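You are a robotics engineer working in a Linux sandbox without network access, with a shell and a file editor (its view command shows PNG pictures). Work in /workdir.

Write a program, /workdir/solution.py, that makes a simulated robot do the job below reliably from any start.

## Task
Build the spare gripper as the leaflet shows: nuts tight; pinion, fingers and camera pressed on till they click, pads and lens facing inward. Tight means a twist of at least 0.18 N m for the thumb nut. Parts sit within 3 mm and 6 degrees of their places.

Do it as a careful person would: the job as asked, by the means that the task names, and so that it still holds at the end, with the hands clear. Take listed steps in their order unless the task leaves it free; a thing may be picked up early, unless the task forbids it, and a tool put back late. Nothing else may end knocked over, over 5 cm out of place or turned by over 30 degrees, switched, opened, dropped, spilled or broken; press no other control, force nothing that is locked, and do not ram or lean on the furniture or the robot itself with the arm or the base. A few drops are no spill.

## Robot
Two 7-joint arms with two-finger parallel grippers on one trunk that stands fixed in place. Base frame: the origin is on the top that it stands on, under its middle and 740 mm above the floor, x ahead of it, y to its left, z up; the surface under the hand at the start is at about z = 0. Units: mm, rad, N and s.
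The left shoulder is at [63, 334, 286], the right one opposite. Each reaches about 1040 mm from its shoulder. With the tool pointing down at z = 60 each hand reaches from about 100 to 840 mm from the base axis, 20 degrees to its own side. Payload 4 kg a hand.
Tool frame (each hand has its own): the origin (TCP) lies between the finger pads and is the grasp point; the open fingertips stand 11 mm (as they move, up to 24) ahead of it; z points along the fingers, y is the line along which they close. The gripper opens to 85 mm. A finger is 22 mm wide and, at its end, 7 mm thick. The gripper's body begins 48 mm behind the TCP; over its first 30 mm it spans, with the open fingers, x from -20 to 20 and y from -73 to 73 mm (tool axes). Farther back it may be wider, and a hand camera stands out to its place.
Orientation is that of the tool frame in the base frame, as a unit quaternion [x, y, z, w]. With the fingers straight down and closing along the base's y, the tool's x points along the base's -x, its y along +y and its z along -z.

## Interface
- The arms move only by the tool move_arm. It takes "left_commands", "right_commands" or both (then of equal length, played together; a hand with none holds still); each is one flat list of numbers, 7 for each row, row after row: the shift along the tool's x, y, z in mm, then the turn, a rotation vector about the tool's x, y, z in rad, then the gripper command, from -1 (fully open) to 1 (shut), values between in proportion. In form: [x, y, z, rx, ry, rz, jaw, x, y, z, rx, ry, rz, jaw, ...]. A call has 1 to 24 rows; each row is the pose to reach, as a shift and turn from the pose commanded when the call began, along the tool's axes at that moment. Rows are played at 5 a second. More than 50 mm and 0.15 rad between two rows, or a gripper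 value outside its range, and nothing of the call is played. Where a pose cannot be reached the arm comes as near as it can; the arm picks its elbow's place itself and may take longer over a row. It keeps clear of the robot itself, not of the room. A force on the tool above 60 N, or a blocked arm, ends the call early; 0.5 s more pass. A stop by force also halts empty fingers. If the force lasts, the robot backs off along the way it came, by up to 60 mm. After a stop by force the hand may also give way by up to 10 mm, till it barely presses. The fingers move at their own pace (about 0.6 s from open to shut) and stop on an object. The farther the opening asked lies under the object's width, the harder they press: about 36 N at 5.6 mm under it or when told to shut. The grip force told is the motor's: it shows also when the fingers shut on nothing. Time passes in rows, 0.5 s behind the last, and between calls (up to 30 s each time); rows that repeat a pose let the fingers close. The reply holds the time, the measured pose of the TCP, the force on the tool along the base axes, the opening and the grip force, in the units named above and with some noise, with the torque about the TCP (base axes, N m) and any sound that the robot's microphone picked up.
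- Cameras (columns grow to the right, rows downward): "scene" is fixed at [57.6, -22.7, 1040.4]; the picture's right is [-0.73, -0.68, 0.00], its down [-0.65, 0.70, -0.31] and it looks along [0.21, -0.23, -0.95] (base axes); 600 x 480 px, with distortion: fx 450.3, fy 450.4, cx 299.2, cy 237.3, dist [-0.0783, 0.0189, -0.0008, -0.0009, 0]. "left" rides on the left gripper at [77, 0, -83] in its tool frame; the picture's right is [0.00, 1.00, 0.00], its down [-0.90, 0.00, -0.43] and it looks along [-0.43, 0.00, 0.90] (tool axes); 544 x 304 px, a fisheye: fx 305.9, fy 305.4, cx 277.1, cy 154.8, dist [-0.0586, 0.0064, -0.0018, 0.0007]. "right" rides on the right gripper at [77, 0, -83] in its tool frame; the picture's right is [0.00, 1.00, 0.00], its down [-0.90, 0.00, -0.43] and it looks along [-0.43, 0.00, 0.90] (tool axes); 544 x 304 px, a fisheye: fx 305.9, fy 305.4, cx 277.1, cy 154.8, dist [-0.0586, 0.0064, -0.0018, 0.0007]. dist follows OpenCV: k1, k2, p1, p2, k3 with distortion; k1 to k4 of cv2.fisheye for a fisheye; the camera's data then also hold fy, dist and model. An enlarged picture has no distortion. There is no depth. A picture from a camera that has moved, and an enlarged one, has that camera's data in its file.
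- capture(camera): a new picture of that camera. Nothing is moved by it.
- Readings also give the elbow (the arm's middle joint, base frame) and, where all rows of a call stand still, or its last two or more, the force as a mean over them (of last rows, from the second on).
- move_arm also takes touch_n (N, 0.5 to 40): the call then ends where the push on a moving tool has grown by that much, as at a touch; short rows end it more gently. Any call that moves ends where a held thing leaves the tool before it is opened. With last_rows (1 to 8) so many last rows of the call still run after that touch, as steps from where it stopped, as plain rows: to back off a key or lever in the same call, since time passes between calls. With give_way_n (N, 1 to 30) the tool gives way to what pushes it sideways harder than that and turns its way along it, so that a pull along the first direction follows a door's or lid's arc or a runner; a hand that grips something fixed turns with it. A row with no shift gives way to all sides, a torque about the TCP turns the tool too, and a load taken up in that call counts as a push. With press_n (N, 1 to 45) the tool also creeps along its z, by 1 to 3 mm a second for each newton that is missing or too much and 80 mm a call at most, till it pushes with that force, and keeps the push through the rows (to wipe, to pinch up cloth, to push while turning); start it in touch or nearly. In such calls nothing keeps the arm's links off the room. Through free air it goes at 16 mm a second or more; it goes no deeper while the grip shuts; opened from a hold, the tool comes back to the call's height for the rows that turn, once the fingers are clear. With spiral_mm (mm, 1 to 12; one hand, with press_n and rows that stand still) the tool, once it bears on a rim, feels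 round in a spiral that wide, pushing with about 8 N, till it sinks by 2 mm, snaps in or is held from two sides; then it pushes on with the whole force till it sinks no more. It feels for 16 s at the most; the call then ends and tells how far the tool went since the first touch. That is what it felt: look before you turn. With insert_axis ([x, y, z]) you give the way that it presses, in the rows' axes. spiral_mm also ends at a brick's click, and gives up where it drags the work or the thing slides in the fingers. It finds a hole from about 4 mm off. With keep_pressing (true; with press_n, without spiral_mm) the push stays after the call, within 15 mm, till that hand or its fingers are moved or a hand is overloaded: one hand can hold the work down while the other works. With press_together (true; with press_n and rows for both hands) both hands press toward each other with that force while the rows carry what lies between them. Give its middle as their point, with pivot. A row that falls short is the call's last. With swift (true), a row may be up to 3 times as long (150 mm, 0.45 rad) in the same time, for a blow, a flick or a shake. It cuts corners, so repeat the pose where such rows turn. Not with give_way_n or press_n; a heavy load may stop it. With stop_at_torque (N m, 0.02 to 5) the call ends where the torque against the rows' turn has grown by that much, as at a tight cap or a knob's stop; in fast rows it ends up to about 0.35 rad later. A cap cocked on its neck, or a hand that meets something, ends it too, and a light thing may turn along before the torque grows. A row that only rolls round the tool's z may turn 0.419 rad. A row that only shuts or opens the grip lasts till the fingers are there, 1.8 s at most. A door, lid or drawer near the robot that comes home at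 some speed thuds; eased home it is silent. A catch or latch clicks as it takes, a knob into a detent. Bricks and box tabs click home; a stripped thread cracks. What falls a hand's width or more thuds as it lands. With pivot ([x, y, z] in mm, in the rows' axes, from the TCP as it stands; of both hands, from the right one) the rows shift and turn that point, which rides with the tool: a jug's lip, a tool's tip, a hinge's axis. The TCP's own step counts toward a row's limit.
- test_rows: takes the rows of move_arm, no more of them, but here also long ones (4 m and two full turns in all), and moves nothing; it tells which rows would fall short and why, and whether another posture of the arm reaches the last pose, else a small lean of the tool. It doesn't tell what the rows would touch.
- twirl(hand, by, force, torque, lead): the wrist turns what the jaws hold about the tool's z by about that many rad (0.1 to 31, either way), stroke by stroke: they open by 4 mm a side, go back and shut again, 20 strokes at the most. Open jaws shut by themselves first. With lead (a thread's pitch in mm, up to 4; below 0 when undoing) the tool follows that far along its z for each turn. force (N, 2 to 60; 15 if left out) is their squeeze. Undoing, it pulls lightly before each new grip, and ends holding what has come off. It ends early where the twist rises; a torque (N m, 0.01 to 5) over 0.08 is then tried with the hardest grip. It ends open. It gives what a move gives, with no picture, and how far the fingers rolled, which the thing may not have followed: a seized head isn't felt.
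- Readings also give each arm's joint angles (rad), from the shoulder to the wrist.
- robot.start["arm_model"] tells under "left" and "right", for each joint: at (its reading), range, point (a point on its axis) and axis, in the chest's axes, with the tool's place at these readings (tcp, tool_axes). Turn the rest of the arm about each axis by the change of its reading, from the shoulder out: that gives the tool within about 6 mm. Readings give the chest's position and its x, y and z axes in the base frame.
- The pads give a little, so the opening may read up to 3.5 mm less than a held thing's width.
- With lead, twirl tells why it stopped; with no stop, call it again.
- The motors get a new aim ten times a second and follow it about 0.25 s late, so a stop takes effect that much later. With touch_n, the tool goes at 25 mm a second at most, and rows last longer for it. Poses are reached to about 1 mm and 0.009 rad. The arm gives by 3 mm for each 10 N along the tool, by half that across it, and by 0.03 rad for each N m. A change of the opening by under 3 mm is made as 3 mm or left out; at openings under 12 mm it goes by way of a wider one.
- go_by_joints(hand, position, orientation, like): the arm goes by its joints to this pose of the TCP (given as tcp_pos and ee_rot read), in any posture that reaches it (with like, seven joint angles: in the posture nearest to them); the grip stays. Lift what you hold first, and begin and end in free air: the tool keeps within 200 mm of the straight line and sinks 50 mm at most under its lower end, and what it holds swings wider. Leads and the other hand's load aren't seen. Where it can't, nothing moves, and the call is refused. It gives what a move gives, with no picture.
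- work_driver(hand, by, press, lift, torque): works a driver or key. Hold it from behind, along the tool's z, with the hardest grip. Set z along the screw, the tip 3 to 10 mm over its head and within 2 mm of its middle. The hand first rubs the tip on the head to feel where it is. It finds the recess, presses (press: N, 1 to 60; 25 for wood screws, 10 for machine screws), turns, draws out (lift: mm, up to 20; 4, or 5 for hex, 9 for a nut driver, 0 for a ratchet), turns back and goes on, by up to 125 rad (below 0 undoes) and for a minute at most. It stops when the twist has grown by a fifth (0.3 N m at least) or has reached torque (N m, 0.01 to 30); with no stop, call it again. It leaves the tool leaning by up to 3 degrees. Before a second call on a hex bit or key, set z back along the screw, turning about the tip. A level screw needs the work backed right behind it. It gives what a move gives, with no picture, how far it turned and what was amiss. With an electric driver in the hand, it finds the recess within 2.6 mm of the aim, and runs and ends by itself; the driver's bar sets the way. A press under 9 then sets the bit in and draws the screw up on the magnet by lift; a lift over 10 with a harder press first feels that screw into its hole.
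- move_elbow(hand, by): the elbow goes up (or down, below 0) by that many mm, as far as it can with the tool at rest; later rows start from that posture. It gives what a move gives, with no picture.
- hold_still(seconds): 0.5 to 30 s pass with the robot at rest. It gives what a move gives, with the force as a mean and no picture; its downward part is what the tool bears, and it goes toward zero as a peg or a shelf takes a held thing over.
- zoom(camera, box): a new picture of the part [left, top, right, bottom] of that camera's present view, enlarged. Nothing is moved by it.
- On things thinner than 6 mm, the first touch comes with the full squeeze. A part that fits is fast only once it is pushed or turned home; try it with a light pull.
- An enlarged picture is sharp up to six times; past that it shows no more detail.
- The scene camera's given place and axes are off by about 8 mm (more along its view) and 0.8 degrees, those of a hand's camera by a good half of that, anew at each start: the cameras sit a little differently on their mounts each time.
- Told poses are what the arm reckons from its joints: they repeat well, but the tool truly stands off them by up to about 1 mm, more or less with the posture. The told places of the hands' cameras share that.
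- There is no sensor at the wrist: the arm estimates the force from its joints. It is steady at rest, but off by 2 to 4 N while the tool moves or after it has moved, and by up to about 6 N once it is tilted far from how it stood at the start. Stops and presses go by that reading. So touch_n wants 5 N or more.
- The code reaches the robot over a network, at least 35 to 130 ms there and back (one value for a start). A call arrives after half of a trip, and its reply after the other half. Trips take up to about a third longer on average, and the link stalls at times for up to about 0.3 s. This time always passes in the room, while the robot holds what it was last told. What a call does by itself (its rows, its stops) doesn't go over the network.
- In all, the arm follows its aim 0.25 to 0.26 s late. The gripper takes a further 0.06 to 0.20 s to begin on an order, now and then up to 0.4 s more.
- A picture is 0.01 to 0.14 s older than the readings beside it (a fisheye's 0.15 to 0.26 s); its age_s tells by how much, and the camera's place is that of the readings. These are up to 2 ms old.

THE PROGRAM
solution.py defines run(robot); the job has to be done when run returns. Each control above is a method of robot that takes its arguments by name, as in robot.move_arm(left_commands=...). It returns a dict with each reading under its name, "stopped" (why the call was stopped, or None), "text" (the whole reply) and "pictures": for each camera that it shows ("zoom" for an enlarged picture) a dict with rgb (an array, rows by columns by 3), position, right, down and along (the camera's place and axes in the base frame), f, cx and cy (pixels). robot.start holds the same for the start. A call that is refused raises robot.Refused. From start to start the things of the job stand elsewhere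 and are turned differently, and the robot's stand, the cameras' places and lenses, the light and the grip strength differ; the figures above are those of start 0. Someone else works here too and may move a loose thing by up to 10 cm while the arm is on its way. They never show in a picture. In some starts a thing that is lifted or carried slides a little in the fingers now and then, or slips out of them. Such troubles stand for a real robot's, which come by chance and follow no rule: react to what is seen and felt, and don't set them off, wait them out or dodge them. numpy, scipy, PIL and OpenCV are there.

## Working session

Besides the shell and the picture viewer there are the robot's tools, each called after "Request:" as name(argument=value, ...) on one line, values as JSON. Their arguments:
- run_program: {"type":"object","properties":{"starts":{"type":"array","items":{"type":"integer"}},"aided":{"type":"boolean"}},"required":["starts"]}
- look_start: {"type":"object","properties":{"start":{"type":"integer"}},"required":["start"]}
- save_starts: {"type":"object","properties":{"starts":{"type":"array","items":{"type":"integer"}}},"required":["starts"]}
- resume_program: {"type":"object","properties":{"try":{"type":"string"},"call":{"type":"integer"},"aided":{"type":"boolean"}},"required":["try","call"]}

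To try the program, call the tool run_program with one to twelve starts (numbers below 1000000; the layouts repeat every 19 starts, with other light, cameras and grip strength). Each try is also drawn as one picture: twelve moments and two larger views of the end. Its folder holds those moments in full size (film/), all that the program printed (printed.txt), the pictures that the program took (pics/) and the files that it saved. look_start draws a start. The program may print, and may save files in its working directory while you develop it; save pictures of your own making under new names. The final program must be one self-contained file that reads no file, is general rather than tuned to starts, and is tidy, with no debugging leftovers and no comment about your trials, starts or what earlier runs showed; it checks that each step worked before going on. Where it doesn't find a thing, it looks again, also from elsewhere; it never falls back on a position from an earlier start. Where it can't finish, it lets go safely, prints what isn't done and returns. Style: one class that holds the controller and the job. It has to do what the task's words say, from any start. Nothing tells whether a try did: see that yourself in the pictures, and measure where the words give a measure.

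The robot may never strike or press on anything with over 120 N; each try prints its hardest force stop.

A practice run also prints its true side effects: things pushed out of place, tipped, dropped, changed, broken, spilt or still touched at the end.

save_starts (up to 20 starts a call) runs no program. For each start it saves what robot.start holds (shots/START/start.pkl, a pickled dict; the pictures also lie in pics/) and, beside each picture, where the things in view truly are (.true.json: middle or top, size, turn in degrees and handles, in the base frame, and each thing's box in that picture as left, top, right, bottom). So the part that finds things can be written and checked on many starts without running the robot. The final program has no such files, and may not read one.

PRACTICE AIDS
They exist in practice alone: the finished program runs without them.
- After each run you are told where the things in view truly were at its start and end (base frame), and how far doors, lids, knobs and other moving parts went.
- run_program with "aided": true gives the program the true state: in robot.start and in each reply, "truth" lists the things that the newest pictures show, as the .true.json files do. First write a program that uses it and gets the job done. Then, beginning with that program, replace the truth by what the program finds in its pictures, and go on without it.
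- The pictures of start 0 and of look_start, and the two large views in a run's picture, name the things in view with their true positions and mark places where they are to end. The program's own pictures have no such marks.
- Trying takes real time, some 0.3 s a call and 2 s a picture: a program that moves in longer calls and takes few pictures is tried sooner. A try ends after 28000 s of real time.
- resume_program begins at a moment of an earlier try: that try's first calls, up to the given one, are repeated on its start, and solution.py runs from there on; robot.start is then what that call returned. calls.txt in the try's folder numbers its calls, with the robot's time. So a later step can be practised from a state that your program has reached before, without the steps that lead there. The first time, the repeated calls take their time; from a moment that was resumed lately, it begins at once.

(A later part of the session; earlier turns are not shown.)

```bash
cd /workdir && cat src/d_arm.py src/e_job.py
```

```text
# ---------------------------------------------------------------- arm kinematics

# Balls that cover an arm: (link, height over the shoulder with the arm straight up, radius), then the hand's.
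ARM_BALLS = [(2, h, 50) for h in (150, 220, 290, 355)] + [(3, 421, 62)] + [(4, h, 48) for h in (490, 555, 620, 680)]
ARM_BALLS += [(5, 735, 54), (6, 790, 48)]
HAND_BALLS = [(0, 0, -215, 47), (0, 0, -165, 44), (0, 0, -120, 42), (0, 0, -75, 42), (-44, 0, -99, 28),
              (80, 0, -98, 28), (0, 0, 6, 21)]
HAND_BALLS += [(x, s * y, z, r) for s in (1, -1) for x, y, z, r in
               ((58, 25, -151, 33), (0, 46, -72, 30), (0, 50, -38, 26), (0, 46, -4, 19), (0, 22, 6, 21))]
SWIVELS = np.radians([0, -12, 12, -25, 25, -40, 40, -58, 58])
JOINT_MARGIN = np.array([0.12, 0.1, 0.12, 0.035, 0.12, 0.07, 0.14])


def make_arm(model, chest):
    """An arm's joints as they lie when it stands straight up."""
    points, axes, T = [], [], chest
    for point, axis, reading in zip(model["point"], model["axis"], model["at"]):
        points.append(apply(T, point))
        axes.append(unit(T[:3, :3] @ axis))
        T = T @ shift(*point) @ turn(axis, -np.degrees(reading)) @ shift(*-np.array(point))
    points, axes = np.array(points), np.array(axes)
    tool = T @ pose(model["tcp"], Rotation.from_matrix(np.array(model["tool_axes"]).T).as_matrix())
    spins = np.array([np.cross(np.eye(3), axis) for axis in axes])
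    heights = points[:, 2]
    balls = [(link, [*points[link, :2], heights[1] + height], r) for link, height, r in ARM_BALLS]
    balls += [(6, apply(tool, ball[:3]), ball[3]) for ball in HAND_BALLS]
    return Record(points=points, spins=spins, signs=np.sign(axes.sum(1)), limits=np.array(model["range"]),
                  tool=shift(*-points[6]) @ tool, shoulder=np.r_[points[0, :2], heights[1]],
                  upper=heights[3] - heights[1], fore=heights[5] - heights[3], hand=tool[2, 3] - heights[5],
                  links=np.array([b[0] for b in balls]), radii=np.array([b[2] for b in balls], float),
                  balls=np.array([b[1] - points[b[0]] for b in balls]))


def link_poses(arm, q):
    """The poses of the seven links for rows of joint angles."""
    sin, cos = np.sin(q)[..., None, None], np.cos(q)[..., None, None]
    T = np.tile(np.eye(4), (len(q), 7, 1, 1))
    T[..., :3, :3] += sin * arm.spins + (1 - cos) * (arm.spins @ arm.spins)
    T[..., :3, 3] = np.diff(arm.points, axis=0, prepend=np.zeros((1, 3)))
    for i in range(1, 7):
        T[:, i] = T[:, i - 1] @ T[:, i]
    return T


def tool_poses(arm, q):
    return link_poses(arm, q)[:, 6] @ arm.tool


def ball_centres(arm, q):
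    T = link_poses(arm, q)[:, arm.links]
    return (T[..., :3, :3] @ arm.balls[..., None])[..., 0] + T[..., :3, 3]


def three_angles(R, sign):
    """Turns about z, y and z that make up the rotations; sign is that of the middle one."""
    return np.c_[np.arctan2(sign * R[:, 1, 2], sign * R[:, 0, 2]), sign * np.arccos(np.clip(R[:, 2, 2], -1, 1)),
                 np.arctan2(sign * R[:, 2, 1], -sign * R[:, 2, 0])]


def postures(arm, T):
    """Rows of joint angles that reach a tool pose: each place of the elbow, each way of shoulder and wrist."""
    swivel, shoulder, wrist = np.array(list(itertools.product(SWIVELS, (1, -1), (1, -1)))).T
    reach = np.tile(T[:3, 3] - arm.hand * T[:3, 2] - arm.shoulder, (len(swivel), 1))
    if not 200 < np.linalg.norm(reach[0]) < arm.upper + arm.fore:
        return np.zeros((0, 7))
    for _ in range(3):
        far, along = np.linalg.norm(reach, axis=1, keepdims=True), unit(reach)
        up = unit(Z - along[:, 2:] * along)
        out = np.cos(swivel)[:, None] * up + np.sin(swivel)[:, None] * np.cross(along, up)
        cos = np.clip((arm.upper ** 2 + far ** 2 - arm.fore ** 2) / (2 * arm.upper * far), -1, 0.9999)
        upper = cos * along + np.sqrt(1 - cos ** 2) * out
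        fore, hinge = unit(reach - arm.upper * upper), np.cross(out, along)
        frames = [np.stack([np.cross(hinge, link), hinge, link], 2) for link in (upper, fore)]
        left_over = frames[1].transpose(0, 2, 1) @ T[:3, :3] @ arm.tool[:3, :3].T
        q = arm.signs * np.c_[three_angles(frames[0], shoulder), np.arccos(np.clip((upper * fore).sum(1), -1, 1)),
                              three_angles(left_over, wrist)]
        miss = T[:3, 3] - tool_poses(arm, q)[:, :3, 3]
        reach = reach + miss
    return q[(leeway(arm, q) > 0).all(1) & (np.linalg.norm(miss, axis=1) < 4) & (q[:, 3] > 0.3)]


def leeway(arm, q):
    """How far each joint may still turn."""
    return np.minimum(q - arm.limits[:, 0], arm.limits[:, 1] - q) - JOINT_MARGIN


def strain(arm, q):
    """How awkward postures are: near a joint's end, with the elbow aside, or with the wrist straight or turned over."""
    links = link_poses(arm, q)
    near_end = np.maximum(1 - leeway(arm, q) / (4 * JOINT_MARGIN), 0) ** 2
    return (1.5 * near_end.sum(1) + 2 * np.abs(links[:, 3, 2, 1]) + 0.25 * np.abs(q[:, [2, 4]]).sum(1)
            + 4 * np.maximum(0.5 - np.abs(q[:, 5]), 0) + 3 * np.maximum(0.7 - q[:, 3], 0))


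def chain(start, rings):
    """Through how many of the sets of postures an arm can go on from a posture in small steps."""
    for count, q in enumerate(rings):
        change = np.abs(q - start).max(1)
        if not len(q) or change.min() > 0.75:
            return count
        start = q[change.argmin()]
    return len(rings)
# ---------------------------------------------------------------- grips

@lru_cache(maxsize=None)
def grips(name):
    """The ways to hold a kind of part: the tool's pose in the part's frame, the width, and a cost."""
    part, found = Record(form=KINDS[name].form, T=np.eye(4)), []
    for order, place in enumerate(KINDS[name].holds):
        for (rank, depth), pitch in itertools.product(enumerate(place.depths), np.arange(-180, 180, 7.5)):
            for side in (np.eye(4), HALF):
                T = place.T @ turn(Y, pitch) @ shift(z=depth - tip(place.width)) @ side
                if apart(hand_shape(place.width + 4), T, [part]) > 0.5:
                    found.append(Record(T=T, width=place.width, cost=0.3 * order + 0.4 * rank))
    return found


def lean(T):
    """Degrees by which a tool leans from pointing straight down."""
    return float(np.degrees(np.arccos(np.clip(-T[2, 2], -1, 1))))


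def upward(T):
    """The direction nearest to straight up in which open jaws slide off what stands between them."""
    return unit(Z - T[2, 1] * T[:3, 1])


def lean_cost(T, weight):
    return weight * lean(T) * (1 + lean(T) / 50)


HANDS = ("left", "right")
OTHER = {"left": "right", "right": "left"}
LOW_THINGS = Record(form=shape([(box(-1200, 1200, -1200, 1200, -50, 36), "unknown")]), T=np.eye(4))
OPEN = 85.0
MARGIN = 14.0
MOST_LEAN = 62.0
TIGHT_TORQUE = 0.35
ATTEMPTS = 3
TAKE_SPREAD, SPREAD = 12, 7
TAKE_WEIGHT, PUT_WEIGHT, PUT_WEIGHTS, REGRIP_COST = 0.02, 0.045, {"nut": 0.08, "pinion": 0.06}, 2.5
LOOKS = ((0, 0), (-25, 0), (20, 0), (-50, 0), (-10, 28), (-10, -28))


class GripperBuilder:
    """Controls both arms and builds the gripper. A step that goes wrong raises RuntimeError and is tried anew."""

    def __init__(self, robot):
        self.robot = robot
        self.now = dict(robot.start)
        chest = pose(self.now["chest position"], np.array(self.now["chest axes"]).T)
        self.arms = {hand: make_arm(self.now["arm_model"][hand], chest) for hand in HANDS}
        self.aim = {hand: self.tool(hand) for hand in HANDS}
        self.opening = dict.fromkeys(HANDS, OPEN)
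        self.lenses = {hand: make_view(self.now["pictures"][hand]) for hand in HANDS}
        self.mount = dict.fromkeys(HANDS, CAMERA_PLACE)
        self.stand = [Record(form=form, T=np.eye(4)) for form in MAST]
        self.stand += [Record(form=shape([(disc(50, 0, 215, sides=12), "robot"), (disc(64, 215, 340, sides=12), "robot")]),
                              T=shift(*arm.shoulder[:2])) for arm in self.arms.values()]
        self.fixed = [Record(form=shape([(box(-900, 1100, -1100, 1100, 0, 265), "unknown")]), T=np.eye(4))]
        self.parts = []
        self.housing = None
        self.site = None
        self.rest = {}
        self.hand = "right"
        self.load = None
        self.placed = {}
        self.failed = []
        self.clicked = False
        self.troubled = False
        self.chance = np.random.default_rng(0)

    # ------------------------------------------------------------ readings and plain moves

    def call(self, control, **arguments):
        try:
            reply = getattr(self.robot, control)(**arguments)
        except self.robot.Refused as refusal:
            raise RuntimeError(f"{control} was refused: {refusal}") from None
        self.now.update(reply)
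        for sound in re.findall(r"snap|click|pop", "".join(re.findall(r"heard:.*", reply["text"]))):
            self.clicked = sound != "pop"
        return reply

    def tool(self, hand=None):
        hand = hand or self.hand
        return pose(self.now[hand + "_tcp_pos"], Rotation.from_quat(self.now[hand + "_ee_rot"]).as_matrix())

    def joints(self, hand=None):
        return np.array(self.now[(hand or self.hand) + "_joint angles"])

    def width(self):
        return self.now[self.hand + "_width"]

    def rows(self, poses):
        """The rows that lead the working hand through poses."""
        back, jaw = inverse(self.aim[self.hand]), 1 - 2 * self.opening[self.hand] / OPEN
        return {self.hand + "_commands": [float(v) for T in poses for v in (*twist_of(back @ T), jaw)]}

    def play(self, poses, **options):
        """Plays poses as one call; tells whether the hand came to the last one."""
        reply = self.call("move_arm", **self.rows(poses), **options)
        far, turned = gap(self.tool(), poses[-1])
        arrived = not reply["stopped"] and far < 2.5 and turned < 1.5
        self.aim[self.hand] = poses[-1] if arrived and "press_n" not in options else self.tool()
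        return arrived

    def line(self, goal, step):
        """Poses along the straight line to a goal."""
        start = self.aim[self.hand]
        whole = twist_of(inverse(start) @ goal)
        count = int(max(np.linalg.norm(whole[:3]) / step, np.linalg.norm(whole[3:]) / 0.12)) + 1
        return [start @ twist(whole * k / count) for k in range(1, count + 1)]

    def glide(self, goal, step=25.0, **options):
        """Moves the tool straight to a pose; tells whether it came there."""
        poses = self.line(goal, step)
        return all(self.play(poses[k:k + 24], **options) for k in range(0, len(poses), 24))

    def set_jaws(self, opening):
        self.opening[self.hand] = float(np.clip(opening, 0, OPEN))
        self.call("move_arm", **self.rows([self.aim[self.hand]]))

    # ------------------------------------------------------------ keeping clear

    def things(self, *without):
        """All that stands on the bench, as far as it is known."""
        skipped = without + ((self.load.part,) if self.load else ())
        return self.fixed + [part for part in self.parts if not any(part is other for other in skipped)]

    def room(self, hand, q, things, load=None, whole=True):
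        """For rows of joint angles, the narrowest gap round the arm; only with `whole` is the hand held off things."""
        arm, other = self.arms[hand], OTHER[hand]
        things = things + [LOW_THINGS] if whole else things
        centres, radii = ball_centres(arm, q), arm.radii
        if load:
            carried = apply(inverse(load.grip), load.part.kind.balls)
            T = tool_poses(arm, q)
            centres = np.concatenate([centres, carried @ T[:, :3, :3].transpose(0, 2, 1) + T[:, None, :3, 3]], 1)
            radii = np.r_[radii, np.full(len(carried), load.part.kind.ball_radius)]
        gaps = np.full(centres.shape[:2], 80.0)
        for group, part in ((things, slice(0, None if whole else len(ARM_BALLS))), (self.stand[:-2], slice(None)),
                            (self.stand[-2:], slice(3, None if whole else len(ARM_BALLS) + 6))):
            for thing in group:
                gaps[:, part] = np.minimum(gaps[:, part], clearance(thing.form, thing.T, centres[:, part], 110)
                                           - radii[part] + (0 if whole or group is things else 8))
        others = ball_centres(self.arms[other], self.rest.get(other, self.joints(other))[None])[0]
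        between = np.linalg.norm(centres[:, :, None] - others, axis=3) - radii[:, None] - arm.radii - 15
        own = np.linalg.norm(centres[:, 9:, None] - centres[:, None, :2], axis=3) - radii[9:, None] - radii[:2]
        return np.minimum(gaps.min(1), np.minimum(between.min((1, 2)), own.min((1, 2))))

    def route(self, hand, goal):
        """Postures through which an arm goes to a goal on straight lines of its joints."""
        arm, start, things = self.arms[hand], self.joints(hand), self.things()
        load = self.load if hand == self.hand else None
        need = min(MARGIN, self.room(hand, np.array([start, goal]), things, load).min() - 2)

        def free(a, b):
            q = np.linspace(a, b, 3 + int(np.abs(b - a) @ [18, 18, 14, 14, 9, 9, 3]))
            return all(self.room(hand, q[k::4], things, load).min() > need for k in range(min(4, len(q))))

        if free(start, goal):
            return [goal]
        from_start, to_goal = [], []
        for spread in (0.2, 0.35, 0.5, 0.8, 1.2):
            vias = start + (goal - start) * self.chance.random((150, 1)) + spread * self.chance.normal(size=(150, 7))
            vias = vias[(leeway(arm, vias) > 0).all(1) & (vias[:, 3] > 0.4)]
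            vias = vias[(self.room(hand, vias, things, load) > 2 * MARGIN) & (tool_poses(arm, vias)[:, 2, 2] < 0)]
            for via in sorted(vias, key=lambda v: np.linalg.norm(v - start) + np.linalg.norm(v - goal))[:25]:
                first, second = free(start, via), free(via, goal)
                if first and second:
                    return [via, goal]
                from_start += [via] * first
                to_goal += [via] * second
            for a, b in sorted(itertools.product(from_start, to_goal), key=lambda p: np.linalg.norm(p[0] - p[1]))[:30]:
                if free(a, b):
                    return [a, b, goal]
        raise RuntimeError(f"no free way for the {hand} arm")

    def swing(self, hand, goal, T=None):
        """Turns an arm's joints to a posture, in pieces where the tool would stray far from the straight line."""
        start, arm = self.joints(hand), self.arms[hand]
        poses = tool_poses(arm, np.linspace(start, goal, 13))
        track, T = poses[:, :3, 3], poses[-1] if T is None else T
        stray = np.linalg.norm(track - np.linspace(track[0], track[-1], 13), axis=1).max()
        if stray > 130 or track[:, 2].min() < track[[0, -1], 2].min() - 30:
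            self.swing(hand, (start + goal) / 2)
            self.swing(hand, goal, T)
            return
        reply = self.call("go_by_joints", hand=hand, position=T[:3, 3].tolist(), like=goal.tolist(),
                          orientation=Rotation.from_matrix(T[:3, :3]).as_quat().tolist())
        arrived = not reply["stopped"] and gap(self.tool(hand), T)[0] < 3
        self.aim[hand] = T if arrived else self.tool(hand)
        if not arrived:
            raise RuntimeError(f"the {hand} arm was stopped on its way: {reply['stopped']}")

    def travel(self, hand, goal, T=None):
        """Takes an arm to a posture round all that is known, after the other arm has gone to its rest."""
        other = OTHER[hand]
        if other in self.rest and np.abs(self.joints(other) - self.rest[other]).max() > 0.3:
            rests, self.rest = self.rest, {}
            try:
                self.travel(other, rests[other])
            finally:
                self.rest = rests
        self.hand = hand
        *vias, goal = self.route(hand, goal)
        for via in vias:
            self.swing(hand, via)
        self.swing(hand, goal, T)

    def effort(self, hand, q):
        """What it costs to take an arm to each of these postures."""
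        turning = np.abs(q - self.joints(hand)) * [1, 1, 1, 1, 1, 1, 0.5]
        return strain(self.arms[hand], q) + 0.4 * turning.max(1) + 1.5 * (hand != self.hand)

    def choose_rests(self):
        """Picks a posture for each idle arm, high and turned away from the work."""
        rests = {}
        for hand, arm in self.arms.items():
            spots = [shift(*arm.shoulder[:2], 420) @ turn(Z, azimuth) @ shift(x=reach) @ OVER
                     for azimuth in range(-150, 151, 15) for reach in (210, 300)]
            q = np.concatenate([postures(arm, T) for T in spots])
            centres = ball_centres(arm, q)[..., :2]
            off_work = np.linalg.norm(centres - self.housing.T[:2, 3], axis=2)[:, 4:].min(1)
            off_other = np.linalg.norm(centres - self.arms[OTHER[hand]].shoulder[:2], axis=2).min(1)
            cost = strain(arm, q) - np.minimum(off_work, 520) / 80 - np.minimum(off_other, 620) / 80
            rests[hand] = q[np.where(self.room(hand, q, self.things()) > 40, cost, np.inf).argmin()]
        self.rest = rests

    # ------------------------------------------------------------ pictures

    def shoot(self, points=None, border=6.0):
        """A picture of the working hand's camera, enlarged round points if they are given."""
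        hand, lens = self.hand, self.lenses[self.hand]
        if points is None:
            picture = self.call("capture", camera=hand)["pictures"][hand]
        else:
            lens.T = self.tool() @ self.mount[hand]
            pixels = np.clip(project(lens, points), 0, lens.size)
            half = np.clip(np.ptp(pixels, axis=0).max() / 2 + border, 46, lens.size[1] / 2)
            centre = np.clip((pixels.min(0) + pixels.max(0)) / 2, half, lens.size - half)
            corners = np.r_[centre - half, centre + half].round().tolist()
            picture = self.call("zoom", camera=hand, box=corners)["pictures"]["zoom"]
        view = make_view(picture)
        view.tool = pose(self.tool()[:3, 3], view.told[:3, :3] @ CAMERA_TURN.T)
        view.T = view.tool @ self.mount[hand]
        view.width = self.width()
        view.blinds = [(hand_shape(round(self.width())), view.tool)]
        return view

    def calibrate(self, hand):
        """Finds the camera's true place on the hand from pictures of the hand's own pads."""
        self.hand, sights = hand, []
        for opening, groups in ((25, [(0, 1)]), (55, [(0, 1)]), (OPEN, [(0,), (1,)])):
            self.set_jaws(opening)
            self.call("hold_still", seconds=0.5)
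            pad = shape(pad_solids(self.width()))
            for group in groups:
                sides = [(np.eye(4), HALF)[k] for k in group]
                tips = [apply(side, pad.corners[pad.corners[:, 2] > 0]) for side in sides]
                view = self.shoot(apply(self.tool(), np.concatenate(tips)), 40)
                sights += [Record(**{**vars(view), "blinds": [], "pad": side @ shift(y=view.width / 2, z=tip(view.width))})
                           for side in sides]
        self.mount[hand], share = fit_mount(sights)
        return share

    def go_look(self, points, distance, earlier=(), without=()):
        """Takes a hand to where its camera has a free view of points, from another side than the earlier views."""
        target, things, choices = points.mean(0), self.things(), []
        blinds = [(thing.form, thing.T) for thing in self.things(*without) + self.stand]
        for yaw, (pitch, roll) in itertools.product(range(0, 360, 30), LOOKS):
            R = turn(Z, yaw) @ turn(Y, pitch) @ turn(X, roll) @ OVER
            for far in (distance, 1.5 * distance):
                T = shift(*target) @ R @ shift(*-apply(CAMERA_PLACE, [0, -0.04 * far, far]))
                eye = T @ CAMERA_PLACE
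                alike = max([1 - angle(eye[:3, 2], target - view.T[:3, 3]) / 50 for view in earlier] + [0])
                choices.append((12 * alike + 2 * (far > distance) + abs(angle(eye[:3, 2], -Z) - 30) / 25, T))
        best = Record(cost=np.inf)
        for cost, T in sorted(choices, key=lambda choice: choice[0]):
            if cost > best.cost:
                break
            cost += 12 * hidden(Record(T=T @ CAMERA_PLACE), points, blinds).mean()
            for hand in [self.hand] if self.load else HANDS:
                q = postures(self.arms[hand], T)
                q = q[cost + self.effort(hand, q) < best.cost]
                q = q[self.room(hand, q, things, self.load) > MARGIN + 6] if len(q) else q
                if len(q):
                    costs = cost + self.effort(hand, q)
                    best = Record(cost=costs.min(), hand=hand, q=q[costs.argmin()], T=T)
        if best.cost == np.inf:
            raise RuntimeError("no place to look from")
        self.travel(best.hand, best.q, best.T)

    def blinds(self, *without):
        return [(thing.form, thing.T) for thing in self.things(*without) + self.stand if thing.form.radius < 200]

    # ------------------------------------------------------------ planning a grip

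    def hand_room(self, T, width, things):
        near = [thing for thing in things + self.stand if clearance(thing.form, thing.T, T[None, :3, 3], 0)[0] < 280]
        return apart(hand_shape(round(width)), T, near)

    def access(self, hand, T, width, spread, things, load=None):
        """How a hand comes down to a tool pose: the pose it hovers at, its postures there and their costs; or None."""
        arm, up = self.arms[hand], upward(T)
        low = postures(arm, T)
        if not len(low):
            return None
        narrowest = self.hand_room(T, width, things)
        for height in (0, 12, 30, 55):
            narrowest = min(narrowest, self.hand_room(shift(*height * up) @ T, width + spread, things) + 0.5)
            if narrowest < 1:
                return None
        low = low[self.room(hand, low, things, whole=False) > 8]
        extra = 0.3 * max(4 - narrowest, 0) + sum(4 * (h == hand) * max(1 - np.dot(gap(T, P), (1 / 60, 1 / 40)), 0)
                                                  for h, P in self.failed)
        for height in (55, 75, 100, 130) if len(low) else ():
            hover = shift(*height * up) @ T
            q = postures(arm, hover)
            if not len(q):
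                break
            change = np.abs(q[:, None] - low).max(2)
            costs = np.where(change < 0.35 + height / 120, strain(arm, low) + change, np.inf).min(1)
            good = (costs < np.inf) & (self.room(hand, q, things, load) > MARGIN + 2)
            if good.any():
                costs = (costs + strain(arm, q))[good] / 2 + extra
                return Record(hand=hand, T=T, hover=hover, q=q[good], costs=costs, cost=costs.min())
        return None

    def ways(self, hand, part, grip, place, spread, weight):
        """All ways down for a hand that grips a part at a pose, one for each like turn of the part."""
        found, things = [], self.things(part)
        for same in part.kind.alike:
            T = place @ same @ grip.T
            way = lean(T) < MOST_LEAN and self.access(hand, T, grip.width, spread, things, Record(part=part, grip=grip.T))
            if way:
                found.append(Record(**vars(way), same=same, total=way.cost + lean_cost(T, weight)))
        return found

    def transfer(self, part, source, target, weight, known, limit=np.inf):
        """The cheapest way under a limit for one hand to take a part from one pose to another, or None."""
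        def ends(hand, number, place, spread, weight):
            key = (hand, number, place.tobytes(), spread)
            if key not in known:
                known[key] = self.ways(hand, part, choices[number], place, spread, weight)
            return known[key]

        def least_leans(place):
            ups = (place @ np.array(part.kind.alike))[:, 2, :3]
            return np.degrees(np.arccos(np.clip(-ups @ np.array([g.T[:3, 2] for g in choices]).T, -1, 1))).min(0)

        choices, best = grips(part.kind.name), None
        leans = np.array([least_leans(source), least_leans(target)])
        bounds = [g.cost for g in choices] + [TAKE_WEIGHT, weight] @ (leans * (1 + leans / 50))
        for number in np.argsort(bounds):
            if bounds[number] + 0.9 > limit:
                break
            for hand in HANDS if leans[:, number].max() < MOST_LEAN else ():
                takes = ends(hand, number, source, TAKE_SPREAD, TAKE_WEIGHT)
                for take, put in itertools.product(takes, ends(hand, number, target, SPREAD, weight) if takes else ()):
                    turned = angle(take.T[:3, 0], put.T[:3, 0]) / 150
                    cost = choices[number].cost + take.total + put.total + turned + 0.7 * (hand != self.hand)
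                    if cost < limit:
                        limit, best = cost, Record(cost=cost, grip=choices[number], take=take, put=put, target=target)
        return best

    def free_spots(self, part):
        """Level places with room to set a part down, spread over the work area, the handiest first."""
        x, y = np.mgrid[-320:400:20, -240:220:20].reshape(2, -1)
        inset = np.minimum.reduce([x - MAT[0], MAT[1] - x, y - MAT[2], MAT[3] - y])
        spots = apply(self.housing.T, np.c_[x, y, np.where(inset > 0, MAT_TOP, 0)])
        room = np.min([clearance(thing.form, thing.T, spots + [0, 0, 7], 150) for thing in self.things(part) + self.stand
                       if thing.form.high[2] > MAT_TOP], 0) - part.form.radius
        reach = np.array([np.linalg.norm(spots - arm.shoulder * [1, 1, 0], axis=1) for arm in self.arms.values()])
        cost = np.abs(reach - 430).min(0) / 100 + np.hypot(x, y) / 200 - np.minimum(room, 70) / 25
        cost += sum(3 * (np.linalg.norm(spots - T[:3, 3], axis=1) < 70) for _, T in self.failed)
        chosen = []
        for k in np.argsort(cost):
            if room[k] > 25 and abs(inset[k]) > part.form.radius + 4:
                if all(np.linalg.norm(spots[k] - other) > 110 for other in chosen):
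                    chosen.append(spots[k])
        return chosen[:6]

    def plan(self, part, target):
        """How to take a part next: straight to its target, or to a free spot where it can be gripped better."""
        known, weight = {}, PUT_WEIGHTS.get(part.kind.name, PUT_WEIGHT)
        best = self.transfer(part, part.T, target, weight, known)
        limit = best.cost - REGRIP_COST - 3 * part.regrips if best else np.inf
        spots = self.free_spots(part) if limit > 2 else []
        for spot, yaw in itertools.product(spots, range(0, 360 // min(len(part.kind.alike), 4), 45)):
            between = shift(*spot) @ turn(Z, heading(target) + yaw)
            first = self.transfer(part, part.T, between, TAKE_WEIGHT, known, limit - 1)
            second = first and self.transfer(part, between, target, weight, known, limit - first.cost)
            if second:
                best, limit = first, first.cost + second.cost - 0.3
        for rest in [] if best else sorted(rests(part.kind.name), key=lambda T: -T[2, 2]):
            if rest[2, 2] > part.T[2, 2] + 0.2 or part.regrips < 2:
                for spot, yaw in itertools.product(spots[:3], range(0, 360, 45)):
                    best = best or self.transfer(part, part.T, shift(*spot) @ turn(Z, yaw) @ rest, TAKE_WEIGHT, known)
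        if not best:
            raise RuntimeError(f"no way to grip the {part.kind.name}")
        return best

    def hover(self, way):
        """Goes to where a way down begins, and makes sure that the arm can follow it."""
        self.failed.append((way.hand, way.T))
        q = way.q[(way.costs + self.effort(way.hand, way.q) - strain(self.arms[way.hand], way.q)).argmin()]
        self.travel(way.hand, q, way.hover)
        if not self.reachable(self.line(way.T, 25)):
            raise RuntimeError("the arm cannot follow the way down")

    def reachable(self, poses):
        return not any("fall short" in key for key in self.call("test_rows", **self.rows(poses)))
```

```bash
cd /workdir && cat src/f_work.py; cat dev/build.py dev/devrun.py dev/x1.py dev/x2.py dev/lg.sh
```

```text
    # ------------------------------------------------------------ measuring

    def settle(self):
        self.call("hold_still", seconds=0.5)

    def refine(self, thing, T, views, slack, schedule):
        """A thing's pose as pictures show it, and the share of its edges that they bear out."""
        blinds = self.blinds(thing)
        if self.load:
            blinds.append((self.load.part.form, self.tool() @ inverse(self.load.grip)))
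        return fit_pose(thing.kind.look if hasattr(thing, "kind") else thing.form, T, views, slack, schedule, blinds)

    def inspect(self, points, distance, without):
        """Pictures of some points from two sides."""
        views = []
        for _ in range(2):
            self.go_look(points, distance, views, without)
            self.settle()
            views.append(self.shoot(points, 25))
        return views

    def sight_housing(self):
        """Takes the housing, with all that is fitted to it, to be where the hand's camera sees it from here."""
        T, share = self.refine(self.housing, self.site, [self.shoot()], [1, 1, 0.7, 0.1, 0.1, 0.3], (3, 2, 1, 0.7, 0.5))
        change = (T if share > 0.5 and gap(T, self.site)[0] < 4 else self.site) @ inverse(self.housing.T)
        for thing in [self.housing, *self.placed.values()]:
            thing.T = change @ thing.T

    def measure_load(self):
        """Measures how the part lies between the jaws."""
        part, grip = self.load.part, self.load.grip
        view = self.shoot(apply(self.tool() @ inverse(grip), part.form.corners), 20)
        centre = shift(z=tip(view.width) - 8)
        spin = np.abs(grip[2, :3]) if len(part.kind.alike) > 4 else np.zeros(3)
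        stiffness = 1 / np.r_[2.5, 0.2, 2.5, np.radians(np.maximum([0.5, 5, 0.5], 8 * spin))] ** 2

        def place(numbers, _):
            return view.tool @ centre @ twist(numbers) @ inverse(centre) @ inverse(grip), view.T

        def fit(x, z, pitch):
            start = [x, 0, z, 0, np.radians(pitch), 0]
            return fit_edges(part.kind.look, [view], place, start, stiffness, (3, 2, 1, 0.5, 0.3, 0.2))

        numbers, share, _ = fit(0, 0, 0)
        if share < 0.72:
            slid = [fit(*start) for start in itertools.product((-4, 0, 4), (0, 4, 8), (-12, 0, 12))]
            numbers, share, _ = max(slid + [(numbers, share + 0.03, None)], key=lambda result: result[1])
        if share < 0.45:
            raise RuntimeError(f"the {part.kind.name} lies askew in the jaws")
        self.load.grip = inverse(place(numbers, view)[0]) @ view.tool
        return view, numbers, share

    def seat_of(self, step):
        return (self.placed[step.on] if step.on else self.housing).T @ step.seat

    def sight_base(self, step):
        """Measures the fitted part that a step builds on, if the camera sees enough of it."""
        base = self.placed[step.on]
        top = base.form.corners[base.form.corners[:, 2] > base.form.high[2] - 12]
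        tilt = 1.5 if base.kind is BRACKET else 0.02
        T, share = self.refine(base, base.T, [self.shoot(apply(base.T, top), 25)], [1, 1, 0.02, tilt, tilt, 0.5],
                               (2, 1, 0.5, 0.3))
        if share > 0.55:
            base.T = T

    # ------------------------------------------------------------ taking and putting

    def take(self, part, plan):
        """Grips a part and lifts it."""
        self.hover(plan.take)
        self.set_jaws(plan.grip.width + TAKE_SPREAD)
        view = self.shoot(apply(part.T, part.form.corners), 20)
        T, share = self.refine(part, part.T, [view], [1, 1, 0.15, 0.3, 0.3, 1], (3, 1.5, 0.8, 0.5, 0.3))
        if share < 0.5:
            self.failed.pop()
            raise RuntimeError(f"the {part.kind.name} is not where it was")
        part.T = T @ plan.take.same
        goal = part.T @ plan.grip.T
        if not (self.glide(shift(*min(part.form.high[2] + 8, 35) * upward(goal)) @ goal)
                and self.glide(goal, 5, touch_n=10)):
            raise RuntimeError(f"the hand met something on its way down to the {part.kind.name}")
        off = twist_of(inverse(goal) @ self.tool())[:3]
        self.set_jaws(0)
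        if not -4 < self.width() - plan.grip.width < 2:
            raise RuntimeError(f"the jaws did not close on the {part.kind.name} as planned")
        self.load = Record(part=part, grip=plan.grip.T @ shift(off[0], 0, off[2]), width=self.width())
        if not self.glide(plan.take.hover, 12) or not self.holding():
            raise RuntimeError(f"the {part.kind.name} did not come up with the hand")
        self.failed.pop()

    def holding(self):
        return self.load is not None and abs(self.width() - self.load.width) < 2.5

    def let_go(self):
        self.load.part.T = self.tool() @ inverse(self.load.grip)
        width, self.load = self.width(), None
        self.set_jaws(width + 1 + SPREAD)

    def line_up(self, target):
        """The tool's pose that sets the part in the jaws on a target, and the way down to it."""
        part = self.load.part
        held = self.tool() @ inverse(self.load.grip)
        target = nearest_alike(part.kind, target, held)
        if len(part.kind.alike) > 4:
            target = target @ turn(Z, heading(inverse(target) @ held))
        way = self.access(self.hand, shift(z=1) @ target @ self.load.grip, self.load.width, SPREAD, self.things(),
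                          self.load)
        if not way:
            raise RuntimeError(f"the {part.kind.name} has slid too far in the jaws")
        return target @ self.load.grip

    def height_over(self, goal):
        return self.tool()[2, 3] - goal[2, 3]

    def press(self, force, seconds, **options):
        """Pushes straight down."""
        self.play([self.aim[self.hand]] * round(5 * seconds), press_n=force,
                  insert_axis=(-self.aim[self.hand][2, :3]).tolist(), **options)

    def lower(self, goal, entry):
        """Lowers the tool with care to a little under a pose, or till it touches."""
        if not self.glide(shift(z=entry + 4) @ goal, 15):
            raise RuntimeError("the hand met something on its way down")
        self.glide(shift(z=-2.5) @ goal, 4, touch_n=6)

    def set_down(self, way, target):
        """Stands the part in the jaws on the bench and leaves it there."""
        self.hover(way)
        self.settle()
        self.measure_load()
        goal = self.line_up(target)
        self.lower(goal, 4)
        if self.height_over(goal) > 4 or not self.holding():
            raise RuntimeError("the spot for setting down is not free")
        self.let_go()
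        self.glide(way.hover)
        self.failed.pop()

    def insert(self, step, way):
        """Guides the part in the jaws into its seat, feeling for the opening if need be, and lets go."""
        self.hover(way)
        allowed = 3.0 if step.button or step.thread else 2.0
        for _ in range(3):
            self.settle()
            self.measure_load()
            self.sight_housing()
            if step.on:
                self.sight_base(step)
            goal = shift(z=step.thread) @ self.line_up(self.seat_of(step))
            self.lower(goal, step.entry)
            for options in ({}, {"spiral_mm": 2.5}):
                if self.height_over(goal) > allowed and self.holding():
                    self.press(8, 1.6, **options)
            if not self.holding():
                raise RuntimeError(f"the {step.kind.name} slipped out of the jaws")
            if self.height_over(goal) <= allowed:
                self.let_go()
                self.glide(shift(z=-step.thread) @ way.hover if step.thread else way.hover)
                self.failed.pop()
                return
            self.glide(shift(z=step.entry + 4) @ goal, 10)
            self.glide(way.hover)
        raise RuntimeError(f"the {step.kind.name} does not go in")

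    def push(self, part, button, forces):
        """Presses on a part with the shut fingertips, harder each time, till it clicks."""
        top, things, found = apply(part.T, button), self.things(), []
        for pitch in (0, 10, 20, 30, 40):
            for hand, yaw, side in itertools.product(HANDS, range(0, 360, 30), (1, -1) if pitch else (0,)):
                T = shift(*top + 2 * Z) @ turn(Z, yaw) @ OVER @ turn(Y, side * pitch) @ shift(8 * side, 0, -tip(0))
                way = self.access(hand, T, 0, 0, things)
                if way:
                    found.append((pitch / 10 + (way.costs + self.effort(hand, way.q)).min(), way))
            if found and min(cost for cost, _ in found) < pitch / 10 + 2.5:
                break
        if not found:
            raise RuntimeError(f"no way to press on the {part.kind.name}")
        way = min(found, key=lambda pair: pair[0])[1]
        self.hover(way)
        self.set_jaws(0)
        self.lower(shift(z=-4) @ way.T, 4)
        for force in forces:
            self.press(force, 1.2)
            if self.clicked:
                break
        self.glide(way.hover)
        self.set_jaws(OPEN)
        self.failed.pop()

    # ------------------------------------------------------------ nuts

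    def plan_strokes(self, nut, seat):
        """The way down to a nut from which the hand can turn it farthest, and that turn to either side."""
        things, best = self.things(nut), Record(cost=np.inf)
        for pitch, side, hand in itertools.product((0, 12, 18, 24, 30, 36), (1, -1), HANDS):
            if pitch / 12 > best.cost or side < 0 == pitch:
                continue
            depth = 6.5 - 7 * np.sin(np.radians(pitch))
            grip = shift(z=9) @ OVER @ turn(Y, side * pitch) @ shift(z=depth - tip(25))
            poses = [seat @ turn(Z, yaw) @ grip for yaw in range(0, 360, 15)]
            rings = [postures(self.arms[hand], T) for T in poses]
            rings = [q[self.room(hand, q, things, whole=False) > 15]
                     if len(q) and self.hand_room(T, 25 + SPREAD, things) > 0.5 else q[:0] for q, T in zip(rings, poses)]
            for k, T in enumerate(poses):
                way = len(rings[k]) and self.access(hand, T, 25, SPREAD, things)
                if way:
                    start = way.q[way.costs.argmin()]
                    way.q, way.costs = way.q[[way.costs.argmin()]], np.array([way.cost])
                    sweep = 15 * min(chain(start, [rings[(k + s * n) % 24] for n in range(7)]) - 1 for s in (1, -1))
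                    cost = pitch / 12 + 150 / max(sweep, 1e-3) + way.cost / 2 + 0.7 * (hand != self.hand)
                    if sweep >= 15 and cost < best.cost:
                        best = Record(cost=cost, way=way, sweep=min(sweep, 85))
        if best.cost == np.inf:
            raise RuntimeError("no room to turn the nut")
        return best.way, best.sweep

    def tighten(self, nut, step):
        """Runs a nut down its stud stroke by stroke, till it stands against the hardest grip twice running."""
        way, sweep = self.plan_strokes(nut, self.seat_of(step))
        before = self.housing.T
        self.hover(way)
        self.set_jaws(25 + SPREAD)
        self.sight_housing()
        middle = shift(z=0.8) @ self.housing.T @ inverse(before) @ way.T
        axis = shift(*self.seat_of(step)[:3, 3])
        stride = 22 if lean(middle) < 1 else 8

        def arc(first, last):
            angles = np.linspace(first, last, 2 + int(abs(last - first) / stride))[1:]
            return [axis @ shift(z=a / 200) @ turn(Z, a) @ inverse(axis) @ middle for a in angles]

        if not (self.glide(shift(z=24) @ middle) and self.glide(middle, 5, touch_n=10)):
            raise RuntimeError("the hand met something on its way down to the nut")
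        while not (self.reachable(arc(0, sweep)) and self.reachable(arc(0, -sweep))):
            sweep -= 15
            if sweep < 15:
                raise RuntimeError("the arm cannot turn the nut")
        at, turned, stood = 0.0, 0.0, 0
        while stood < 2:
            if turned > 360 * (step.thread + 3):
                raise RuntimeError("the nut turns without getting tight")
            self.play(arc(at, sweep))
            self.set_jaws(0)
            if abs(self.width() - 25.5) > 2.5:
                raise RuntimeError("the nut is not between the jaws")
            at, widths = sweep, []
            for end in (20 - sweep, 10 - sweep, -sweep):
                stopped = not self.play(arc(at, end), stop_at_torque=TIGHT_TORQUE) and self.now["stopped"]
                at = heading(self.tool() @ inverse(middle))
                widths.append(self.width())
                if stopped:
                    break
            stood = stood + 1 if stopped or np.ptp(widths) > 0.55 else 0
            turned += sweep - at
            self.set_jaws(25 + SPREAD)
        self.play(arc(at, 0))
        self.glide(way.hover)
        self.failed.pop()

    # ------------------------------------------------------------ the job

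    def check(self, part, step):
        """Measures a part against its seat from where the hand hovers: how far it is off (mm), and its tilt."""
        self.set_jaws(OPEN)
        self.sight_housing()
        seat = nearest_alike(part.kind, self.seat_of(step), part.T)
        if len(part.kind.alike) > 4:
            seat = seat @ turn(Z, heading(inverse(seat) @ part.T))
        view = self.shoot(apply(seat, part.form.corners), 25)
        spins = (0, 1 / 3, 2 / 3) if len(part.kind.alike) > 4 else (0,)
        fits = [self.refine(part, shift(z=height) @ seat @ turn(Z, spin * part.kind.period), [view],
                            [0.3, 0.3, 3, 0.5, 0.5, 3], (2, 1, 0.5, 0.3))
                for height, spin in itertools.product((0, 3, 6), spins)]
        T, share = max(fits, key=lambda fit: fit[1])
        if share < 0.5:
            raise RuntimeError(f"the {step.name} is not in its place")
        part.T = nearest_alike(part.kind, T, self.seat_of(step))
        return apply(inverse(self.seat_of(step)), apply(part.T, part.form.middle)) - part.form.middle

    def fit_part(self, step):
        """Takes a part of the step's kind to its seat."""
        while True:
            part = self.locate(step)
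            plan = self.plan(part, shift(z=step.thread) @ self.seat_of(step))
            self.take(part, plan)
            if gap(plan.target, self.seat_of(step))[0] < 15:
                break
            part.regrips += 1
            self.set_down(plan.put, plan.target)
            if part.regrips > 5:
                raise RuntimeError(f"the {step.kind.name} cannot be gripped the right way")
        self.clicked = False
        self.insert(step, plan.put)
        return part

    def make_fast(self, part, step):
        """Clicks or screws a part home, and checks where it sits."""
        if step.thread:
            self.tighten(part, step)
        elif step.button and not self.clicked:
            self.push(part, step.button, (22, 32, 44))
        off = self.check(part, step)
        if off[2] > 1.5 and not step.thread:
            self.push(part, step.button or part.kind.top, (22, 44) if step.button else (12,))
            off = self.check(part, step)
        if np.linalg.norm(off[:2]) > 2.5 or abs(off[2]) > 1.8:
            raise RuntimeError(f"the {step.name} sits {np.linalg.norm(off):.1f} mm off")
        return off

    def back_off(self):
        """After a mishap: lifts the hand clear, and sets down what it still holds."""
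        self.settle()
        self.aim[self.hand] = self.tool()
        if self.load and not self.holding():
            self.load.part.T, self.load = shift(*self.tool()[:2, 3], 0), None
        if not self.load:
            self.set_jaws(max(self.width() + SPREAD, 25))
        for _ in range(6):
            if self.room(self.hand, self.joints()[None], self.things(), self.load)[0] > MARGIN:
                break
            self.glide(shift(*25 * upward(self.tool())) @ self.aim[self.hand], 10)
        if self.load:
            part, grip = self.load.part, Record(T=self.load.grip, width=self.load.width)
            held = self.tool() @ inverse(grip.T)
            rest = max(rests(part.kind.name), key=lambda T: nearest_alike(part.kind, T, held)[2, :3] @ held[2, :3])
            targets = [shift(*spot) @ turn(Z, yaw) @ rest for spot in self.free_spots(part) for yaw in range(0, 360, 45)]
            found = [(way, T) for T in targets for way in self.ways(self.hand, part, grip, T, SPREAD, TAKE_WEIGHT)]
            if not found:
                raise RuntimeError(f"no place to set the {part.kind.name} down")
            self.set_down(*min(found, key=lambda pair: pair[0].total + self.effort(self.hand, pair[0].q).min()))

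    def do(self, step):
        """Carries out a step of the leaflet; tells whether that worked."""
        self.failed = []
        for _ in range(ATTEMPTS):
            try:
                if self.troubled:
                    self.back_off()
                self.troubled = True
                part = self.fit_part(step)
                self.make_fast(part, step)
                self.placed[step.name], self.troubled = part, False
                return True
            except RuntimeError as trouble:
                self.report(f"{step.name}: {trouble}")
        return False

    def report(self, text):
        print(text)
import sys,glob
s=''.join(open(f).read().rstrip('\n')+('\n\n' if 'e_job' in f or '/f_' in f or '/g_' in f else '\n\n\n') for f in sorted(glob.glob('/workdir/src/*.py')))
for f in sys.argv[1:]: s+='\n'+open('/workdir/dev/'+f).read()
open('/workdir/solution.py','w').write(s.rstrip('\n')+'\n'); compile(s,'solution.py','exec')

import time, pickle, os, traceback
np.set_printoptions(precision=2, suppress=True, linewidth=220)
_log = open('log.txt', 'w')
def log(*a):
    _log.write(' '.join(('%.2f' % x) if isinstance(x, float) else str(x) for x in a) + '\n'); _log.flush()
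NAMES = {'servo motor':'motor','brass pinion':'pinion','toothed rack':'rack','slotted cover':'cover','thumb nut':'nut','gripper finger':'finger','camera bracket':'bracket','wrist camera':'camera'}
def tw(T): 
    s = twist_of(T); return np.r_[s[:3], np.degrees(s[3:])]
def draw(view, items, name, blinds=()):
    pickle.dump(({k: v for k, v in vars(view).items() if k not in ('image', 'blinds')}, items[0][1]), open(name + '.view', 'wb'))
    im = (255 * (view.rgb / 255.) ** .7).astype('uint8')
    for form, T in items:
        m = outline(form, T, view, blinds, spacing=4)
        if not len(m.points): continue
        f = find_edges(view, m, T, 4); miss, tr = match(f, np.zeros(len(m.points)), 2.0)
        for p, t in zip(f.pixels, tr):
            q = np.round(p).astype(int); im[q[1], q[0]:q[0] + 2] = (0, 255, 0) if t > .35 else (255, 0, 0)
    cv2.imwrite(name + '.jpg', im[..., ::-1])
SKIP = ('time:', 'left_', 'right_', 'chest ', 'left joints allow', 'right joints allow')
class Dev(GripperBuilder):
    n = 0; pic = 0
    def call(self, control, **a):
        self.n += 1
        try: r = super().call(control, **a)
        except RuntimeError as e: log('  #%d' % self.n, e); raise
        h = a.get('hand', self.hand)
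        extra = ' | '.join(l for l in r['text'].split('\n') if l.strip() and not l.startswith(SKIP))
        opts = {k: v for k, v in a.items() if not k.endswith('commands') and k not in ('hand', 'position', 'orientation', 'like', 'camera', 'box', 'insert_axis', 'pivot')}
        if control not in ('zoom', 'capture'):
            Tl = self.tool(h); P = (inverse(self.housing.T) @ Tl if self.housing else Tl)[:3, 3]
            log('  #%d' % self.n, self.now['time'], control[:5], h[0], opts or '', P, 'lean %.0f' % lean(Tl), 'F', self.now[h + '_force'], 'M', self.now[h + '_wrist_torque'], 'w', self.now[h + '_width'], 'g', self.now[h + '_gripper_force'], np.round(self.joints(h), 2) if control in ('go_by_joints',) or VERBOSE else '', extra.replace('the force on the tool changed by as much as was asked; the commanded pose now lies on the row\'s line, as far along as the tool got', 'TOUCH')[:400])
        return r
    def refine(self, thing, T0, views, slack, schedule):
        T, share = super().refine(thing, T0, views, slack, schedule)
        nm = thing.kind.name if hasattr(thing, 'kind') else 'housing'; self.pic += 1
        log('fit', self.pic, nm, 'share', share, 'change', tw(inverse(T0) @ T))
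        for i, v in enumerate(views): draw(v, [(thing.kind.look if hasattr(thing, 'kind') else thing.form, T)], 'f%03d_%d_%s' % (self.pic, i, nm), self.blinds(thing) + ([(self.load.part.form, self.tool() @ inverse(self.load.grip))] if self.load else []))
        return T, share
    def report(self, text): log('TROUBLE', text); print(text)
    def swing(self, hand, goal, T=None):
        try: super().swing(hand, goal, T)
        except RuntimeError: log('SWING', hand, self.joints(hand).tolist(), goal.round(3).tolist(), self.joints(OTHER[hand]).tolist()); raise
    def plan(self, part, target):
        t = time.process_time(); p = super().plan(part, target)
        log('plan', p.cost, p.take.hand, 'leans', lean(p.take.T), lean(p.put.T), 'w', p.grip.width, 'to', (inverse(self.housing.T) @ p.target)[:3, 3], 'cpu', time.process_time() - t); return p
    def plan_strokes(self, *a):
        t = time.process_time(); r = super().plan_strokes(*a); log('strokes', r[0].hand, lean(r[0].T), r[1], 'cpu', time.process_time() - t); return r
    def check(self, part, step):
        off = super().check(part, step); log('CHECK', step.name, off, 'clicked', self.clicked); return off
    def lower(self, goal, entry):
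        self.goal = goal; super().lower(goal, entry); self.left()
    def press(self, *a, **k): super().press(*a, **k); self.left()
    def left(b): log('left', (inverse(b.housing.T) @ b.tool())[:3, 3] - (inverse(b.housing.T) @ b.goal)[:3, 3])
    def measure_load(self):
        r = super().measure_load(); view, step, share = r; self.pic += 1
        log('load', self.pic, 'share', share, step[:3], np.degrees(step[3:]))
        draw(view, [(self.load.part.kind.look, view.tool @ inverse(self.load.grip))], 'f%03d_load_%s' % (self.pic, self.load.part.kind.name))
        return r
    def set_world(self, H):
        self.housing = Record(form=HOUSING, T=H)
        self.fixed = [self.housing] + [Record(form=f, T=H) for f in BENCH]
    def truth_survey(self, TR):
        b = [t for t in TR if t['name'] == 'camera bracket'][0]
        self.set_world(shift(b['centre'][0], b['centre'][1], 0) @ turn(Z, b['yaw']) @ shift(-240, -20.5, 0))
        for t in TR:
            T = shift(*t['centre']) @ turn(Z, t['yaw'])
            if t['name'] == 'gripper leaflet': self.fixed.append(Record(form=LEAFLET, T=T @ shift(z=-133)))
            if t['name'] in NAMES:
                k = KINDS[NAMES[t['name']]]
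                ts = [np.eye(4)] if t['tilt'] < 3 else [turn(X, t['tilt']), turn(X, -t['tilt'])] if k is FINGER else [turn([np.cos(a), np.sin(a), 0], t['tilt']) for a in np.radians(np.arange(0, 360, 45))]
                G = [T @ x @ shift(*-k.form.middle) for x in ts]
                self.parts.append(Record(kind=k, form=k.form, T=G[0], regrips=0))
                if k is COVER: self.fixed.append(Record(form=shape([(box(-70, 70, -28, 28, -12, -0.5), 'rail')]), T=G[0]))
    def guesses(self, t, k):
        T = shift(*t['centre']) @ turn(Z, t['yaw'])
        ts = [np.eye(4)] if t['tilt'] < 3 else [turn([np.cos(a), np.sin(a), 0], t['tilt']) for a in np.radians(np.arange(0, 360, 45))]
        return [T @ x @ shift(*-k.form.middle) for x in ts]
    def locate(self, step):
        loose = [p for p in self.parts if p.kind is step.kind and not any(p is q for q in self.placed.values())]
        part = loose[0]
        for k in range(2):
            views = self.inspect(apply(part.T, part.form.corners), 190 + part.form.radius, (part,))
            ts = [t for t in self.now['truth'] if NAMES.get(t['name']) == part.kind.name]
            ts = [t for t in ts if all(np.linalg.norm(np.array(t['centre']) - apply(p.T, p.form.middle)) > 6 for p in self.parts if p is not part and p.kind is part.kind)]
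            if not ts: continue
            t = min(ts, key=lambda t: np.linalg.norm(np.array(t['centre']) - apply(part.T, part.form.middle)))
            far = np.linalg.norm(np.array(t['centre']) - apply(part.T, part.form.middle))
            G = self.guesses(t, part.kind); log('truth', t['centre'], t['yaw'], t['tilt'], 'moved', far); part.T = G[0]
            if far < 15: break
        fits = [fit_pose(part.kind.look, T, views, [3, 3, 2, 6, 6, 6], (4, 3, 2, 1, .6), self.blinds(part)) for T in G]
        part.T, share = self.refine(part, max(fits, key=lambda f: f[1])[0], views, [2, 2, 2, 5, 5, 5], (1, .6, .4))
        return part
    def begin(b):
        import json
        s = int(os.getcwd().split('start')[-1]); TR = {}
        for c in ('scene', 'left', 'right'):
            for t in json.load(open(f'/workdir/shots/{s % 19}/pics/000_{c}.true.json'))['things']: TR[(t['name'], tuple(t['centre']))] = t
        b.truth_survey(list(TR.values())); log([p.kind.name for p in b.parts])
        for h in HANDS: log('calib', b.calibrate(h), tw(inverse(CAMERA_PLACE) @ b.mount[h]))
        b.choose_rests()
        views = b.inspect(apply(b.housing.T, HOUSING.corners), 300, (b.housing,))
        b.site = b.housing.T = b.refine(b.housing, b.housing.T, views, [3, 3, 2, .1, .1, 1], (4, 2, 1, .6))[0]
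    def save(self, name):
        d = {k: v for k, v in vars(self).items() if k not in ('robot', 'now')}
        d['now'] = {k: v for k, v in self.now.items() if k not in ('pictures', 'truth')}
        pickle.dump(d, open(name + '.pkl', 'wb')); log('SAVED', name, 'call', self.n)
def restore(robot, path):
    b = Dev.__new__(Dev); vars(b).update(pickle.load(open(path, 'rb'))); b.robot = robot
    for p in b.parts: p.kind = KINDS[p.kind.name]
    return b
VERBOSE = False

def run(robot):
    t0 = time.time()
    try: main(robot)
    except Exception: log(traceback.format_exc())
    log('real', time.time() - t0, time.process_time())
def main(robot):
    b = Dev(robot); b.begin()
    for step in STEPS:
        log('=====', step.name)
        if not b.do(step): break
        b.save(step.name.replace(' ', '_'))
def dump(b, v, name, **more):
    d = {k: x for k, x in vars(v).items() if k not in ('image', 'blinds')}
    d.update(hand=b.hand, joints={h: b.joints(h) for h in HANDS}, truth=b.now.get('truth'), **more)
    pickle.dump(d, open(name + '.v', 'wb'))
def main(robot):
    b = Dev(robot)
    pickle.dump({k: v for k, v in robot.start.items()}, open('start.pkl', 'wb'))
    b.begin()
    pickle.dump(dict(mount=b.mount, H=b.housing.T, arms=b.arms), open('world.pkl', 'wb'))
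    for k, (x, y) in enumerate([(-280, -140), (0, -140), (280, -140), (280, 130), (0, 130), (-280, 130)]):
        try:
            P = apply(b.housing.T, [[x + dx, y + dy, 10] for dx in (-140, -70, 0, 70, 140) for dy in (-140, -70, 0, 70, 140)])
            b.go_look(P, 400, (), ()); b.settle()
            dump(b, b.shoot(), 's%d_wide' % k); dump(b, b.shoot(P), 's%d_zoom' % k)
        except RuntimeError as e: log('TROUBLE', e)
    for k, part in enumerate(b.parts):
        views = []
        try:
            for j in range(2):
                P = apply(part.T, part.form.corners)
                b.go_look(P, 190 + part.form.radius, views, (part,)); b.settle()
                views.append(b.shoot(P, 25)); dump(b, views[-1], 'p%02d_%d_%s' % (k, j, part.kind.name), guess=part.T)
        except RuntimeError as e: log('TROUBLE', e)
#!/bin/bash
d=${D:-$(ls -d /workdir/runs/*/ | tail -1)}; grep -v "${V:-hold_\|test_\|go_by}" $d/log.txt | { [ -n "$M" ] && cat || sed 's/ M \[[^]]*\]//'; } | cut -c1-${W:-260} | tail -n ${1:-60}
```

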